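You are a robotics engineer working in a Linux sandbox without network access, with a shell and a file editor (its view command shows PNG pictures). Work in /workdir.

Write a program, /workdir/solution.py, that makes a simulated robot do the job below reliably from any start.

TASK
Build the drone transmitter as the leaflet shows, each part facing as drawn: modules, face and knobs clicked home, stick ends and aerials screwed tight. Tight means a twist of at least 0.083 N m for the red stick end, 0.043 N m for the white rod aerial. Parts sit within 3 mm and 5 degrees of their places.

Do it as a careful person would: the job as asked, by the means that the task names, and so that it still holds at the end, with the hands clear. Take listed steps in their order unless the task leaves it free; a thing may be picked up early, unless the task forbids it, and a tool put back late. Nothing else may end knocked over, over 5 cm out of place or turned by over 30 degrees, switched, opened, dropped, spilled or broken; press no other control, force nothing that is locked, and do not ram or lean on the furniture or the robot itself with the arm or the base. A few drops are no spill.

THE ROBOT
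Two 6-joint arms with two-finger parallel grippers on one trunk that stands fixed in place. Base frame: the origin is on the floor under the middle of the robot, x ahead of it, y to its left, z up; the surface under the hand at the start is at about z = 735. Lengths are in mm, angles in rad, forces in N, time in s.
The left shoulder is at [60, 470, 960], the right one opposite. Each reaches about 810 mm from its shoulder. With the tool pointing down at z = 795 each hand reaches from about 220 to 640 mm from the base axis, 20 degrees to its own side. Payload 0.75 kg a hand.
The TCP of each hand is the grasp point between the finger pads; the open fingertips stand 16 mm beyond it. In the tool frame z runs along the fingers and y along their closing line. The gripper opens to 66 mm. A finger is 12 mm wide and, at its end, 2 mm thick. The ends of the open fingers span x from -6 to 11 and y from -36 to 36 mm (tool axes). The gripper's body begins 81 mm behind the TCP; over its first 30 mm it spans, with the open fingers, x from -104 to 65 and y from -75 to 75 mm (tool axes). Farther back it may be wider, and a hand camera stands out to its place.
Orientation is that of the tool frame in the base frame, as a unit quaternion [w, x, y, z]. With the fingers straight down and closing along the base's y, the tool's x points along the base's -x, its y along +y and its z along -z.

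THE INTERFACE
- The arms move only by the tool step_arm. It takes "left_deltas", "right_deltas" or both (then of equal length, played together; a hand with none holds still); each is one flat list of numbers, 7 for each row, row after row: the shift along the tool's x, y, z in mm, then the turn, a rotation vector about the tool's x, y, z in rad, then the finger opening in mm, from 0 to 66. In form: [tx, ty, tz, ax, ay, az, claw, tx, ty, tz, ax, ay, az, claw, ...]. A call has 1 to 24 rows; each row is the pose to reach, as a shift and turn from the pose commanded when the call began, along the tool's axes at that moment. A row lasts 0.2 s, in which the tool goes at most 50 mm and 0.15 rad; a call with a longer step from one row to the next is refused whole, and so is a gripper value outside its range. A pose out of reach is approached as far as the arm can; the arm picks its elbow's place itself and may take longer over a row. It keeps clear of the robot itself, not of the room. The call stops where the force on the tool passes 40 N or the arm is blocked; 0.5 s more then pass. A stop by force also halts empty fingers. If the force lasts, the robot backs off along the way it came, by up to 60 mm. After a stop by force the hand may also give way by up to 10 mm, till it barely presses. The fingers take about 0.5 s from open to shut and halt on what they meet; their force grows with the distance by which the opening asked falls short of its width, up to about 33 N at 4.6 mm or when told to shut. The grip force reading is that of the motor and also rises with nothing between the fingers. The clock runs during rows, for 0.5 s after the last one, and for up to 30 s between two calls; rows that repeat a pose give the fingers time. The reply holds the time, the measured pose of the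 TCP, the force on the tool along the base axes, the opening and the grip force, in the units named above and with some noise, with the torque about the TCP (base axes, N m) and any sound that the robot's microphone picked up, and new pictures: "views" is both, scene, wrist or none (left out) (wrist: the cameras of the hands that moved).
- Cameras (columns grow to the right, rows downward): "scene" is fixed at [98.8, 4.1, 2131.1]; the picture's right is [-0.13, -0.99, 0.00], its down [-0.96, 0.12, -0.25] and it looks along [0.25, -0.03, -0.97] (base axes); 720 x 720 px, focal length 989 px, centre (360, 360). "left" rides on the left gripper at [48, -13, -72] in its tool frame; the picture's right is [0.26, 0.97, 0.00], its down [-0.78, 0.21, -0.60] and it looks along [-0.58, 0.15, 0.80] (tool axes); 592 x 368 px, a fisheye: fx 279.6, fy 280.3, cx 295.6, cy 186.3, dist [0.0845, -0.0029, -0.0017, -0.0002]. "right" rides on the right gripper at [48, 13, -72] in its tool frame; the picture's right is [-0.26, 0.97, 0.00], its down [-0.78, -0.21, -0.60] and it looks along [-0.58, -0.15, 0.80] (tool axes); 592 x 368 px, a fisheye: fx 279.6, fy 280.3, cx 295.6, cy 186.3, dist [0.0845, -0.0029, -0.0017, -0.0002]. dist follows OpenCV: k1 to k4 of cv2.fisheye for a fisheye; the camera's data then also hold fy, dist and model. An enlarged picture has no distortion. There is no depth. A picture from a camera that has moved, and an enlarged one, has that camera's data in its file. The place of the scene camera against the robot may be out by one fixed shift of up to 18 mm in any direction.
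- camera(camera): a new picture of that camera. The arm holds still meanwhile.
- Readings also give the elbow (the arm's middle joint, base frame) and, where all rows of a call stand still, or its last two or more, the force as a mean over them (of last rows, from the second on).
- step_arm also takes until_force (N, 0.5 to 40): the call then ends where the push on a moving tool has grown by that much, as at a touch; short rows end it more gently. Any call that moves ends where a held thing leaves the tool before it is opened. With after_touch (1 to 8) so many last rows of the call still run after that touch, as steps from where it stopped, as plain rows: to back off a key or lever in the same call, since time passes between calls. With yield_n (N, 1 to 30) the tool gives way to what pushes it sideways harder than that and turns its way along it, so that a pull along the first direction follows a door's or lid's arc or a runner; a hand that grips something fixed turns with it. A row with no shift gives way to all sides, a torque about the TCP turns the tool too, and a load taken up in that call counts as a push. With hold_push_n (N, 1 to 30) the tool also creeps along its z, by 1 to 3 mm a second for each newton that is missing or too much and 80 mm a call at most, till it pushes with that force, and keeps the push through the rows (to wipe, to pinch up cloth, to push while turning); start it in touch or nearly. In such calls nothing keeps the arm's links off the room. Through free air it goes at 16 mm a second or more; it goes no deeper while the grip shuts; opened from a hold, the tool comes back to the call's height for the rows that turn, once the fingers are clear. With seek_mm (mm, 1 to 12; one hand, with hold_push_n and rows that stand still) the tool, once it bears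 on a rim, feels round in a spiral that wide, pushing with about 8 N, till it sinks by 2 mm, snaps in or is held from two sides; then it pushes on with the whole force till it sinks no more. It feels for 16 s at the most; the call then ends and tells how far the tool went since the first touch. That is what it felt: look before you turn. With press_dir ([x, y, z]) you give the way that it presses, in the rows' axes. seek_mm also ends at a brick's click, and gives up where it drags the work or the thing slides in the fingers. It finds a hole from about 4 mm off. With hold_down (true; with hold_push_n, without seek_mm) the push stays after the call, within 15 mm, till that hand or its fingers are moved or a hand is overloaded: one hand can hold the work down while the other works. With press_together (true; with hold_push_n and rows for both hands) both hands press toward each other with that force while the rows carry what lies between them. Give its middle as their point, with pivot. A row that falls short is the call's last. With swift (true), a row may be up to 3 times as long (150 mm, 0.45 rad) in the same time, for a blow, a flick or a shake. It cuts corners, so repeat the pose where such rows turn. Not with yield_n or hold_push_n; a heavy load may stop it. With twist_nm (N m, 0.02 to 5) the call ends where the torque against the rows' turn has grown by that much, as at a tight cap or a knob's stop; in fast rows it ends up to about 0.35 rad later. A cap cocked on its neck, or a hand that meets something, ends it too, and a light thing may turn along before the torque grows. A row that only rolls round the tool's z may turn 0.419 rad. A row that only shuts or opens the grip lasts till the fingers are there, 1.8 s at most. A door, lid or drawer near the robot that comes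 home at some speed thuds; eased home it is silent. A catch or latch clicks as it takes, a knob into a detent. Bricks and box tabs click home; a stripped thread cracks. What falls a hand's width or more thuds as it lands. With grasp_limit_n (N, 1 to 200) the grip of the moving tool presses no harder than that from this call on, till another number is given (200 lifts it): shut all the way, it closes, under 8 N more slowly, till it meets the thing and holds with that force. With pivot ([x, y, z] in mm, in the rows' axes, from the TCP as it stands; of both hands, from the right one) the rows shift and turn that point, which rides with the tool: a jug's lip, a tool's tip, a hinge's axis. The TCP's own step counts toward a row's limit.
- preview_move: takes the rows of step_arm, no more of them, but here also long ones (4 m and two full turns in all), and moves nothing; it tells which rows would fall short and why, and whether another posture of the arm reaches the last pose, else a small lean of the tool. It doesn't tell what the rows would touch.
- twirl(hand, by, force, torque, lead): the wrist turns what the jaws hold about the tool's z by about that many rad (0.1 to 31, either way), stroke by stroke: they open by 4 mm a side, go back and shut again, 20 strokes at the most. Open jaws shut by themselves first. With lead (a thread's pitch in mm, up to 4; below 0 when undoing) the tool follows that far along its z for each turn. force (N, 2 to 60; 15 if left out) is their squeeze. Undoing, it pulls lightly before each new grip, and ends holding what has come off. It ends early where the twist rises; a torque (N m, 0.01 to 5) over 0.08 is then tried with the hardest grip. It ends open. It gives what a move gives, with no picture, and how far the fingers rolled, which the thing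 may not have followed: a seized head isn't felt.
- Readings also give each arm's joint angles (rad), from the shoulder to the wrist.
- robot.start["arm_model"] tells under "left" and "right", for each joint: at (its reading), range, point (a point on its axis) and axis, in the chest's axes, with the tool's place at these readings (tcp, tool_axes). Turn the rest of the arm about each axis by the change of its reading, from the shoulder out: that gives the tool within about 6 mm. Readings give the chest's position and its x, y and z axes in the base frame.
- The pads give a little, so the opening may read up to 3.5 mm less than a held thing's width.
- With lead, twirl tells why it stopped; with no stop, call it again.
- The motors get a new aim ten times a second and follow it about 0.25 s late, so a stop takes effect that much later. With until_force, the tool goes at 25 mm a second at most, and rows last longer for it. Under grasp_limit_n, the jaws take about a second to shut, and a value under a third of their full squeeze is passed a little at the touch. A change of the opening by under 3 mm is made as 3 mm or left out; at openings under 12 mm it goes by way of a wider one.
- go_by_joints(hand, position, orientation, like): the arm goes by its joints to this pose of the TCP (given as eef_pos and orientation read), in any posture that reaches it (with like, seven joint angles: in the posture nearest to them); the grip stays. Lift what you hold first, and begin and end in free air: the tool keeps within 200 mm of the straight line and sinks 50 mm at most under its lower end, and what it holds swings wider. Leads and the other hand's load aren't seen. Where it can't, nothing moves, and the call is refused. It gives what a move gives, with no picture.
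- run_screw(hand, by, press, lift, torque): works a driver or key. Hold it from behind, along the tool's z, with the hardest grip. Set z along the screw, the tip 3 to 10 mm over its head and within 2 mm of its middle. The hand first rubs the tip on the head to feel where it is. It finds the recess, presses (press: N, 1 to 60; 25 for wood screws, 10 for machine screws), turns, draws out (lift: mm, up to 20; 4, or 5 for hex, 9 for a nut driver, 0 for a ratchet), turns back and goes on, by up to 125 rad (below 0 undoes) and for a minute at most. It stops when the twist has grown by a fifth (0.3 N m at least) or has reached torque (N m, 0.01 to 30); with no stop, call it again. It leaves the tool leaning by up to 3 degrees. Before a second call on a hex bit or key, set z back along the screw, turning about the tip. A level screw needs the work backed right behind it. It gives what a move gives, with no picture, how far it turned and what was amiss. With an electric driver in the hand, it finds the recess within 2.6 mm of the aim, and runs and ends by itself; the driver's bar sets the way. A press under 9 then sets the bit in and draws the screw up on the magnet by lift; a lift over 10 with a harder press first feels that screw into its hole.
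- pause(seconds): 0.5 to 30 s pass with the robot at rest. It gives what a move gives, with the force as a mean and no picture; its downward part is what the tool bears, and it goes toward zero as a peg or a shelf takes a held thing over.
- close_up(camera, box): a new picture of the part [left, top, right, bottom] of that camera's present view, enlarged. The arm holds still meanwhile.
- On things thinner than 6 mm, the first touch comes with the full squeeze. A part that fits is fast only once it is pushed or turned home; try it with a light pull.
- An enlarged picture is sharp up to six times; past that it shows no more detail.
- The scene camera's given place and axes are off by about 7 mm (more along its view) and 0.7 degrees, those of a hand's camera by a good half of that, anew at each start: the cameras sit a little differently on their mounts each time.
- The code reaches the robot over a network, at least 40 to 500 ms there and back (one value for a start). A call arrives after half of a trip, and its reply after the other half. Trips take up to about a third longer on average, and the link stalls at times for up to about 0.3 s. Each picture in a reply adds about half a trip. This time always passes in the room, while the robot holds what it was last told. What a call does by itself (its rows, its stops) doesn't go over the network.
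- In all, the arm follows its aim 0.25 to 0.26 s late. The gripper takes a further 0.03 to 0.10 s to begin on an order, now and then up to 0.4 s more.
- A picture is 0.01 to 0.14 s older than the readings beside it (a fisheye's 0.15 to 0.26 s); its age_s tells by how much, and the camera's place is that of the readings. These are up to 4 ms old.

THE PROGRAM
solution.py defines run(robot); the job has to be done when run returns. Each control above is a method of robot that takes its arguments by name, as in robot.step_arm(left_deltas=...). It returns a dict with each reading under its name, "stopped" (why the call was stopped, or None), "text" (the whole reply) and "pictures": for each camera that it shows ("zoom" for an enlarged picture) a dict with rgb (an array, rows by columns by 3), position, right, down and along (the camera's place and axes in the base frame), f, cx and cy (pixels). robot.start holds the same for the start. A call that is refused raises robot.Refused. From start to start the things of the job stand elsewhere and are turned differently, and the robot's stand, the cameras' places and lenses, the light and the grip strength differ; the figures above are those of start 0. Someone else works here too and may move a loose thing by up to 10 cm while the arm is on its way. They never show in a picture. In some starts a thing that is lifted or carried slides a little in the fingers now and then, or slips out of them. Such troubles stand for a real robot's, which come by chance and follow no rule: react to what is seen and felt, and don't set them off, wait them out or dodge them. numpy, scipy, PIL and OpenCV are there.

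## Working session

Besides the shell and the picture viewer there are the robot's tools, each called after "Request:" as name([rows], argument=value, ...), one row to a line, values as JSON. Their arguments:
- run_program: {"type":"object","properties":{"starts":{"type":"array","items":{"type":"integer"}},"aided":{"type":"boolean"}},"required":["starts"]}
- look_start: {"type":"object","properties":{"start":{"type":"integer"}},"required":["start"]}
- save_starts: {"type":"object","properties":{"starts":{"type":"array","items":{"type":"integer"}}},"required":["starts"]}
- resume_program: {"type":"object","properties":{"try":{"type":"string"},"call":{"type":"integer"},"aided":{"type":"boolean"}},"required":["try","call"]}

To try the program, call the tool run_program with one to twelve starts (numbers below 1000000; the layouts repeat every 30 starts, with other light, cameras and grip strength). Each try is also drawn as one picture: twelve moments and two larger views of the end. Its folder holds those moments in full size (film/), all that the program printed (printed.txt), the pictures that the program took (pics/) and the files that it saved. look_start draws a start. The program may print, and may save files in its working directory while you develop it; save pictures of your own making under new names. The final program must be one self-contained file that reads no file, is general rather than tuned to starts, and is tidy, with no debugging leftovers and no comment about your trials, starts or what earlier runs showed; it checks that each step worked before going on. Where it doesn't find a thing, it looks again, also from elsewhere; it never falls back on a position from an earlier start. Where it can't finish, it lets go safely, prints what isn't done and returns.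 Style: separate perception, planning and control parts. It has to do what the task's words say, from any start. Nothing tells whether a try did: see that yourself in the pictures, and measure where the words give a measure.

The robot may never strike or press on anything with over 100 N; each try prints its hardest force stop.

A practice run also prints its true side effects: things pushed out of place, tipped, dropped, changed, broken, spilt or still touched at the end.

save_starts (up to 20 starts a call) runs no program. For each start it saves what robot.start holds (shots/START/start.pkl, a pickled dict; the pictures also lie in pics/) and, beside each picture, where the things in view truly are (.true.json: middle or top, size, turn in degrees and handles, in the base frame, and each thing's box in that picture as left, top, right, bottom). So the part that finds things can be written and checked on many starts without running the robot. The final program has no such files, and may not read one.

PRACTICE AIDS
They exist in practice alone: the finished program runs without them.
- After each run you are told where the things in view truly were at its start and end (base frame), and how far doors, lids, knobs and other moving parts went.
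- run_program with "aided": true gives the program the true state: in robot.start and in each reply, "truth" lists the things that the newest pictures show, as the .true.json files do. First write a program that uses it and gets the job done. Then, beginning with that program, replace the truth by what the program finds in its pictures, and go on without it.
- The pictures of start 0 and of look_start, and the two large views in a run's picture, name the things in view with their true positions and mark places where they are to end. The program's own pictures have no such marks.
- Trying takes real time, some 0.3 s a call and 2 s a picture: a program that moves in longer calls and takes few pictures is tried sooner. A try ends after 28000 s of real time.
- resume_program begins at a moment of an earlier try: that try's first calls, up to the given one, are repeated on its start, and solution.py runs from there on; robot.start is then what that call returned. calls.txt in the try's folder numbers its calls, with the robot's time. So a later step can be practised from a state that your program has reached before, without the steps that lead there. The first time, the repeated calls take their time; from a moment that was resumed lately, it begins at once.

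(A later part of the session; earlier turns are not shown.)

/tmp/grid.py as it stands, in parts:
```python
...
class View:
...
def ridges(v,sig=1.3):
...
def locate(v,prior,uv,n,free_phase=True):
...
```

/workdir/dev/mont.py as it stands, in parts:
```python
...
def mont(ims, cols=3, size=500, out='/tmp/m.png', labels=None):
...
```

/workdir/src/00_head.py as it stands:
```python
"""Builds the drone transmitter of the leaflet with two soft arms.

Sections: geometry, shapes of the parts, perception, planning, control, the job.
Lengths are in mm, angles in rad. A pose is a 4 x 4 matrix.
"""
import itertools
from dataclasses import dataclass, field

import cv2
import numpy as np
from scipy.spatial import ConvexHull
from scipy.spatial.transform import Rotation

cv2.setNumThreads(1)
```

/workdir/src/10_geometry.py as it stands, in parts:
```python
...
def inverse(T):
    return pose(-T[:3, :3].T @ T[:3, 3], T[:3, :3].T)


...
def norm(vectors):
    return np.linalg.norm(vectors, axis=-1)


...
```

```bash
cd /workdir; cat > /tmp/a.py <<'EOF'
import pickle,sys,numpy as np,cv2
sys.path.insert(0,'dev'); from mont import mont
L=[e for e in pickle.load(open(f'runs/006_start3/log.pkl','rb')) if e['kind']=='pic' and e['tag'] in('tip','hand')]
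ims=[]
for i in (0,2,3,4,7):
    e=L[i];p=e['pic'];st=e['state']; P=np.array(st['right_eef_pos']); d=P-p['position']; z=d@p['along']
    print(i,'mm/px',z/p['f'],'tcp px',p['f']*d@p['right']/z+p['cx'],p['f']*d@p['down']/z+p['cy'])
    ims.append((255*(p['rgb']/255.)**0.55).astype(np.uint8))
mont(ims,3,600)
EOF
python3 /tmp/a.py
```

```text
0 mm/px 0.20014737294406915 tcp px 359.9986224421107 488.5949690338229
2 mm/px 0.2000475639158769 tcp px 359.15649339320044 487.43303442492595
3 mm/px 0.47069155807683666 tcp px 356.02748581730077 574.3457865627792
4 mm/px 0.2004693657348834 tcp px 359.7465035208601 471.64789455702225
7 mm/px 0.47143358795776236 tcp px 357.0066844301397 566.5016527645591
```

View /tmp/m.png

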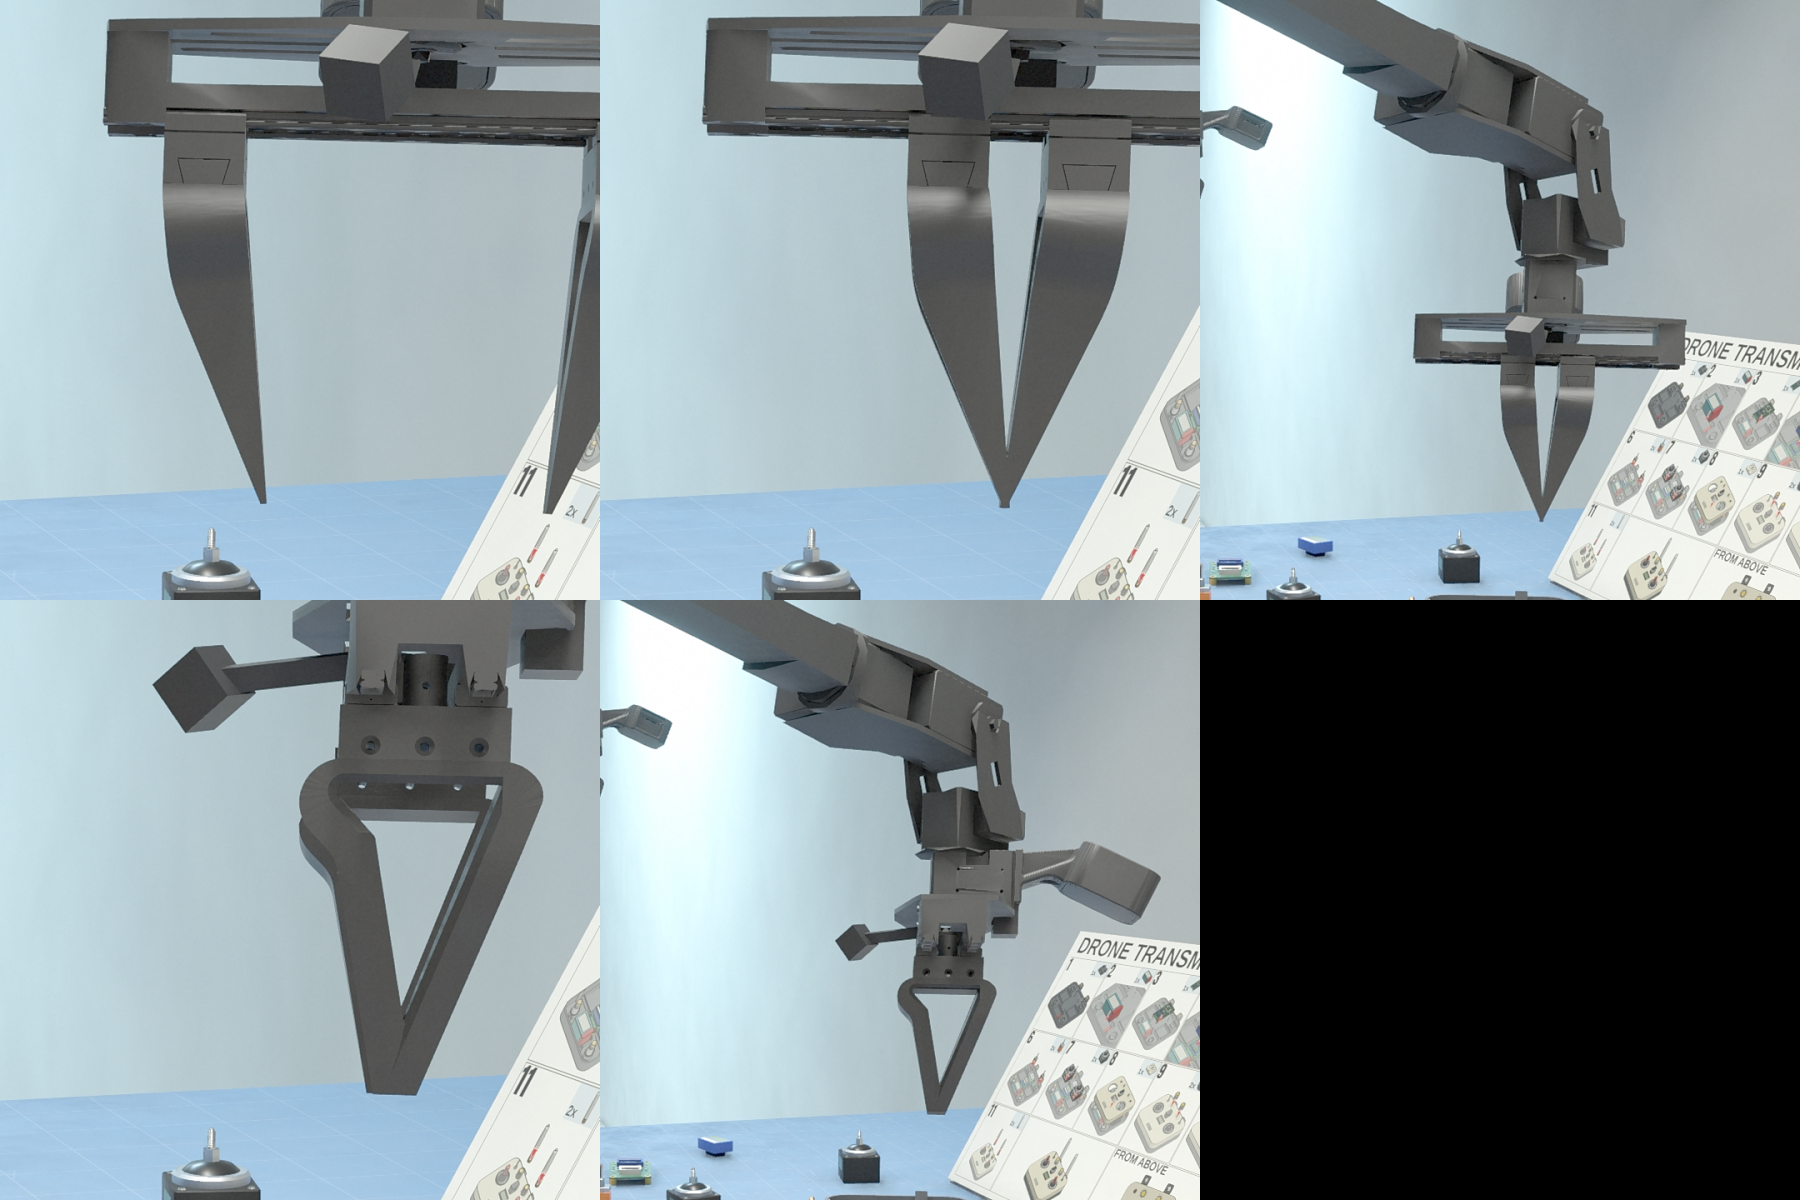

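```bash
cd /workdir; cat > dev/prep.py <<'EOF'
# locate all close-ups of runs/006 by the grid and store them with the truth
import sys; sys.argv=['x']; __name__='x'
exec(open('/tmp/grid.py').read())
D=[]
for s in (0,5):
    G,_=pickle.load(open(f'/tmp/cal{s}.pkl','rb'))
    L=[e for e in pickle.load(open(f'/workdir/runs/006_start{s}/log.pkl','rb')) if e['kind']=='pic']
    for w,z in zip(L[::2],L[1::2]):
        v=View(w['pic']); r=locate(v,inverse(G)@v.T,*ridges(v))
        D.append(dict(start=s,hand=w['cam'],wide=w['pic'],zoom=z['pic'],T=G@r[0],n=r[1],truth=z['tag'],state=w['state']))
pickle.dump(D,open('/workdir/dev/close.pkl','wb'))
import collections
c=collections.defaultdict(list)
for i,d in enumerate(D): c[d['truth']['name'],d['start']].append(i)
for k,v in c.items(): print(k,v[0],v[-1],min(D[i]['n'] for i in v))
EOF
cp /tmp/grid.py dev/grid_proto.py; cp /tmp/cal.py dev/cal_proto.py; cp /tmp/cal?.pkl dev/; python3 dev/prep.py
cat > /tmp/a.py <<'EOF'
import pickle,sys,numpy as np,cv2
sys.path.insert(0,'dev'); from mont import mont
D=pickle.load(open('dev/close.pkl','rb'))
b=[d for d in D if 'base' in d['truth']['name'] and d['start']==5]
mont([b[1]['zoom']['rgb'],b[3]['zoom']['rgb']],2,850)
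EOF
python3 /tmp/a.py
```

```text
('white rod aerial', 0) 0 6 2724
('blue display module', 0) 7 13 2758
('red stick end', 0) 14 20 2302
('silver vibration motor', 0) 21 27 2037
('yellow-topped knob', 0) 28 34 3023
('teal transmitter battery', 0) 35 41 2364
('orange toggle switch unit', 0) 42 47 2954
('green transmitter board', 0) 48 53 2313
('white rod aerial', 5) 54 60 1920
('orange toggle switch unit', 5) 61 67 2002
('silver radio module', 5) 68 74 1756
('yellow-topped knob', 5) 75 81 1583
('control stick unit', 5) 82 88 2851
('silver vibration motor', 5) 89 95 2961
('red stick end', 5) 96 102 1159
('cream transmitter face', 5) 103 109 2391
('blue display module', 5) 110 116 2085
('grey transmitter base', 5) 117 122 1668
```

View /tmp/m.png

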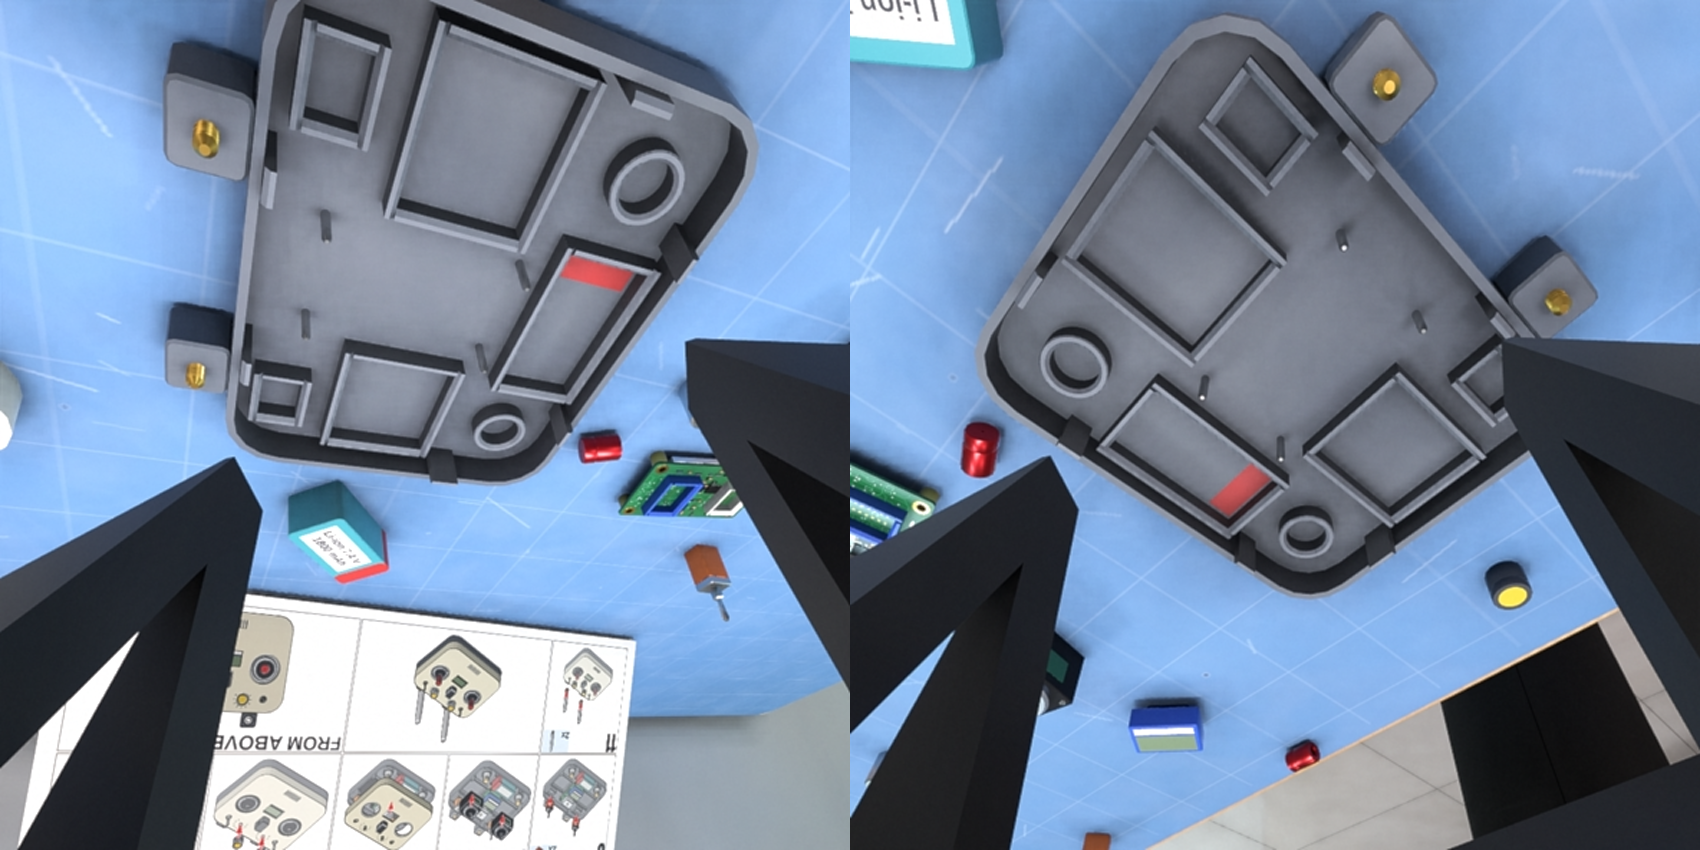

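```bash
cd /workdir; cat > /tmp/a.py <<'EOF'
import pickle,sys,numpy as np,cv2
sys.path.insert(0,'dev'); from mont import mont
D=pickle.load(open('dev/close.pkl','rb'))
ims=[]
for i,H in ((49,0),(62,0),(83,0),(90,0),(76,0),(15,0),(17,0),(19,0)):
    d=D[i];p=d['zoom'];T=d['T'];c=T[:3,:3].T@(np.array(d['truth']['centre'])-T[:3,3]); u,v=p['f']*c[:2]/c[2]+[p['cx'],p['cy']]
    r=p['f']/c[2]*(max(d['truth']['size'])*0.55+4)
    ims.append(cv2.warpAffine(p['rgb'],np.array([[200/r,0,200-200*u/r],[0,200/r,200-200*v/r]]),(400,400),flags=cv2.INTER_CUBIC)[::-1,::-1])
mont(ims,4,380)
p=pickle.load(open('runs/006_start3/log.pkl','rb'))
import json
def bp(js,uv,z):
    d=np.array(js['along'])+(uv[0]-js['cx'])/js['f']*np.array(js['right'])+(uv[1]-js['cy'])/js['f']*np.array(js['down']); P=np.array(js['position']); return (P+d*(z-P[2])/d[2])[:2]
np.set_printoptions(precision=1,suppress=True)
js=json.load(open('runs/001_start0/pics/010_zoom.json'))
a,b=bp(js,(605,228),745),bp(js,(458,574),745); ex=(a-b)/np.linalg.norm(a-b); ey=np.array([-ex[1],ex[0]]); o=(a+b)/2
o=o+ey*((bp(js,(152,278),751)-o)@ey-70)
for n,z,pts in (('ring',745,[(605,228),(644,228),(636,228)]),('pins',750,[(266,222),(216,335),(479,305),(430,419)]),('stick',745,[(394,72),(544,127),(477,283),(328,224)]),('tog',745,[(287,62),(353,86),(321,160),(255,135)]),('bat',745,[(528,282),(648,327),(563,527),(443,481)]),('red',738,[(524,342),(614,376),(630,338)]),('stud',763,[(185,104),(75,347)]),('lug',753,[(172,71),(231,93),(202,163),(141,139)]),('tabs',757,[(233,131),(222,168),(558,107),(598,122),(663,270),(655,307)]),('rim',751,[(480,75),(640,425),(230,602),(478,81)])):
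    print(n,[np.array([(bp(js,p,z)-o)@ex,(bp(js,p,z)-o)@ey]) for p in pts])
js=json.load(open('runs/001_start0/pics/011_zoom.json'))
a,b=bp(js,(349,537),749),bp(js,(412,177),749); ex=(a-b)/np.linalg.norm(a-b); ey=np.array([-ex[1],ex[0]]); o=(a+b)/2
o=o+ey*((bp(js,(617,400),749)-o)@ey-70)
for n,z,pts in (('ring',749,[(349,537),(431,537),(421,537)]),('tog',749,[(511,581),(529,581)]),('shaft',749,[(533,479),(565,291)]),('shafttop',757,[(537,470),(569,283)]),('win',749,[(304,281),(387,296),(367,413),(284,398)]),('block',768,[(415,309),(506,325),(494,378),(404,361)]),('rim',749,[(400,60),(85,300),(300,648)]),('vent',749,[(138,252),(183,263),(162,376),(117,367)])):
    print(n,[np.array([(bp(js,p,z)-o)@ex,(bp(js,p,z)-o)@ey]) for p in pts])
EOF
python3 /tmp/a.py | sed 's/array//g'
```

```text
ring [([ 56.3, -43.8]), ([ 60.6, -54.2]), ([ 59.7, -52. ])]
pins [([18.6, 46.5]), ([-18.5,  46.5]), ([ 18.9, -19.5]), ([-18.2, -19.5])]
stick [([77.4, 30.7]), ([ 78.3, -15.9]), ([ 26.5, -16. ]), ([26.6, 30.5])]
tog [([68.2, 60.7]), ([68.7, 40.1]), ([44. , 39.9]), ([43.8, 60.5])]
bat [([ 32.5, -29.4]), ([ 33.1, -66.3]), ([-31.9, -66.1]), ([-32.4, -29.4])]
red [([ 17.5, -34.6]), ([ 17.9, -62.3]), ([ 30.4, -62.3])]
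stud [([38.4, 80. ]), ([-41.1,  80.1])]
lug [([49.9, 89.1]), ([50.2, 70.7]), ([27.2, 70.1]), ([27.2, 89.2])]
tabs [([38.2, 65. ]), ([26.6, 63.5]), ([ 81.1, -18.5]), ([ 81.2, -30.9]), ([ 46.5, -64.7]), ([ 35.3, -66.7])]
rim [([83.8,  6.6]), ([  2.8, -75.4]), ([-90.3,  12. ]), ([81.9,  6.4])]
ring [([52.4,  7.3]), ([48. , 28.3]), ([48.6, 25.7])]
tog [([55.9, 50.5]), ([55. , 55.1])]
shaft [([26.5, 51.8]), ([-28.2,  52. ])]
shafttop [([27.5, 51.3]), ([-26.5,  51.6])]
win [([-16.9, -15.9]), ([-17.1,   6.3]), ([16.9,  6.4]), ([ 17.2, -15.6])]
block [([-5.4, 12. ]), ([-5.8, 35.8]), ([ 9.6, 35. ]), ([ 9.6, 11.5])]
rim [([-85.5,  -1.1]), ([  0.3, -71.5]), ([85.6, -0.2])]
vent [([-16.1, -60.1]), ([-15.5, -48. ]), ([ 17.6, -48. ]), ([ 17.5, -60. ])]
```

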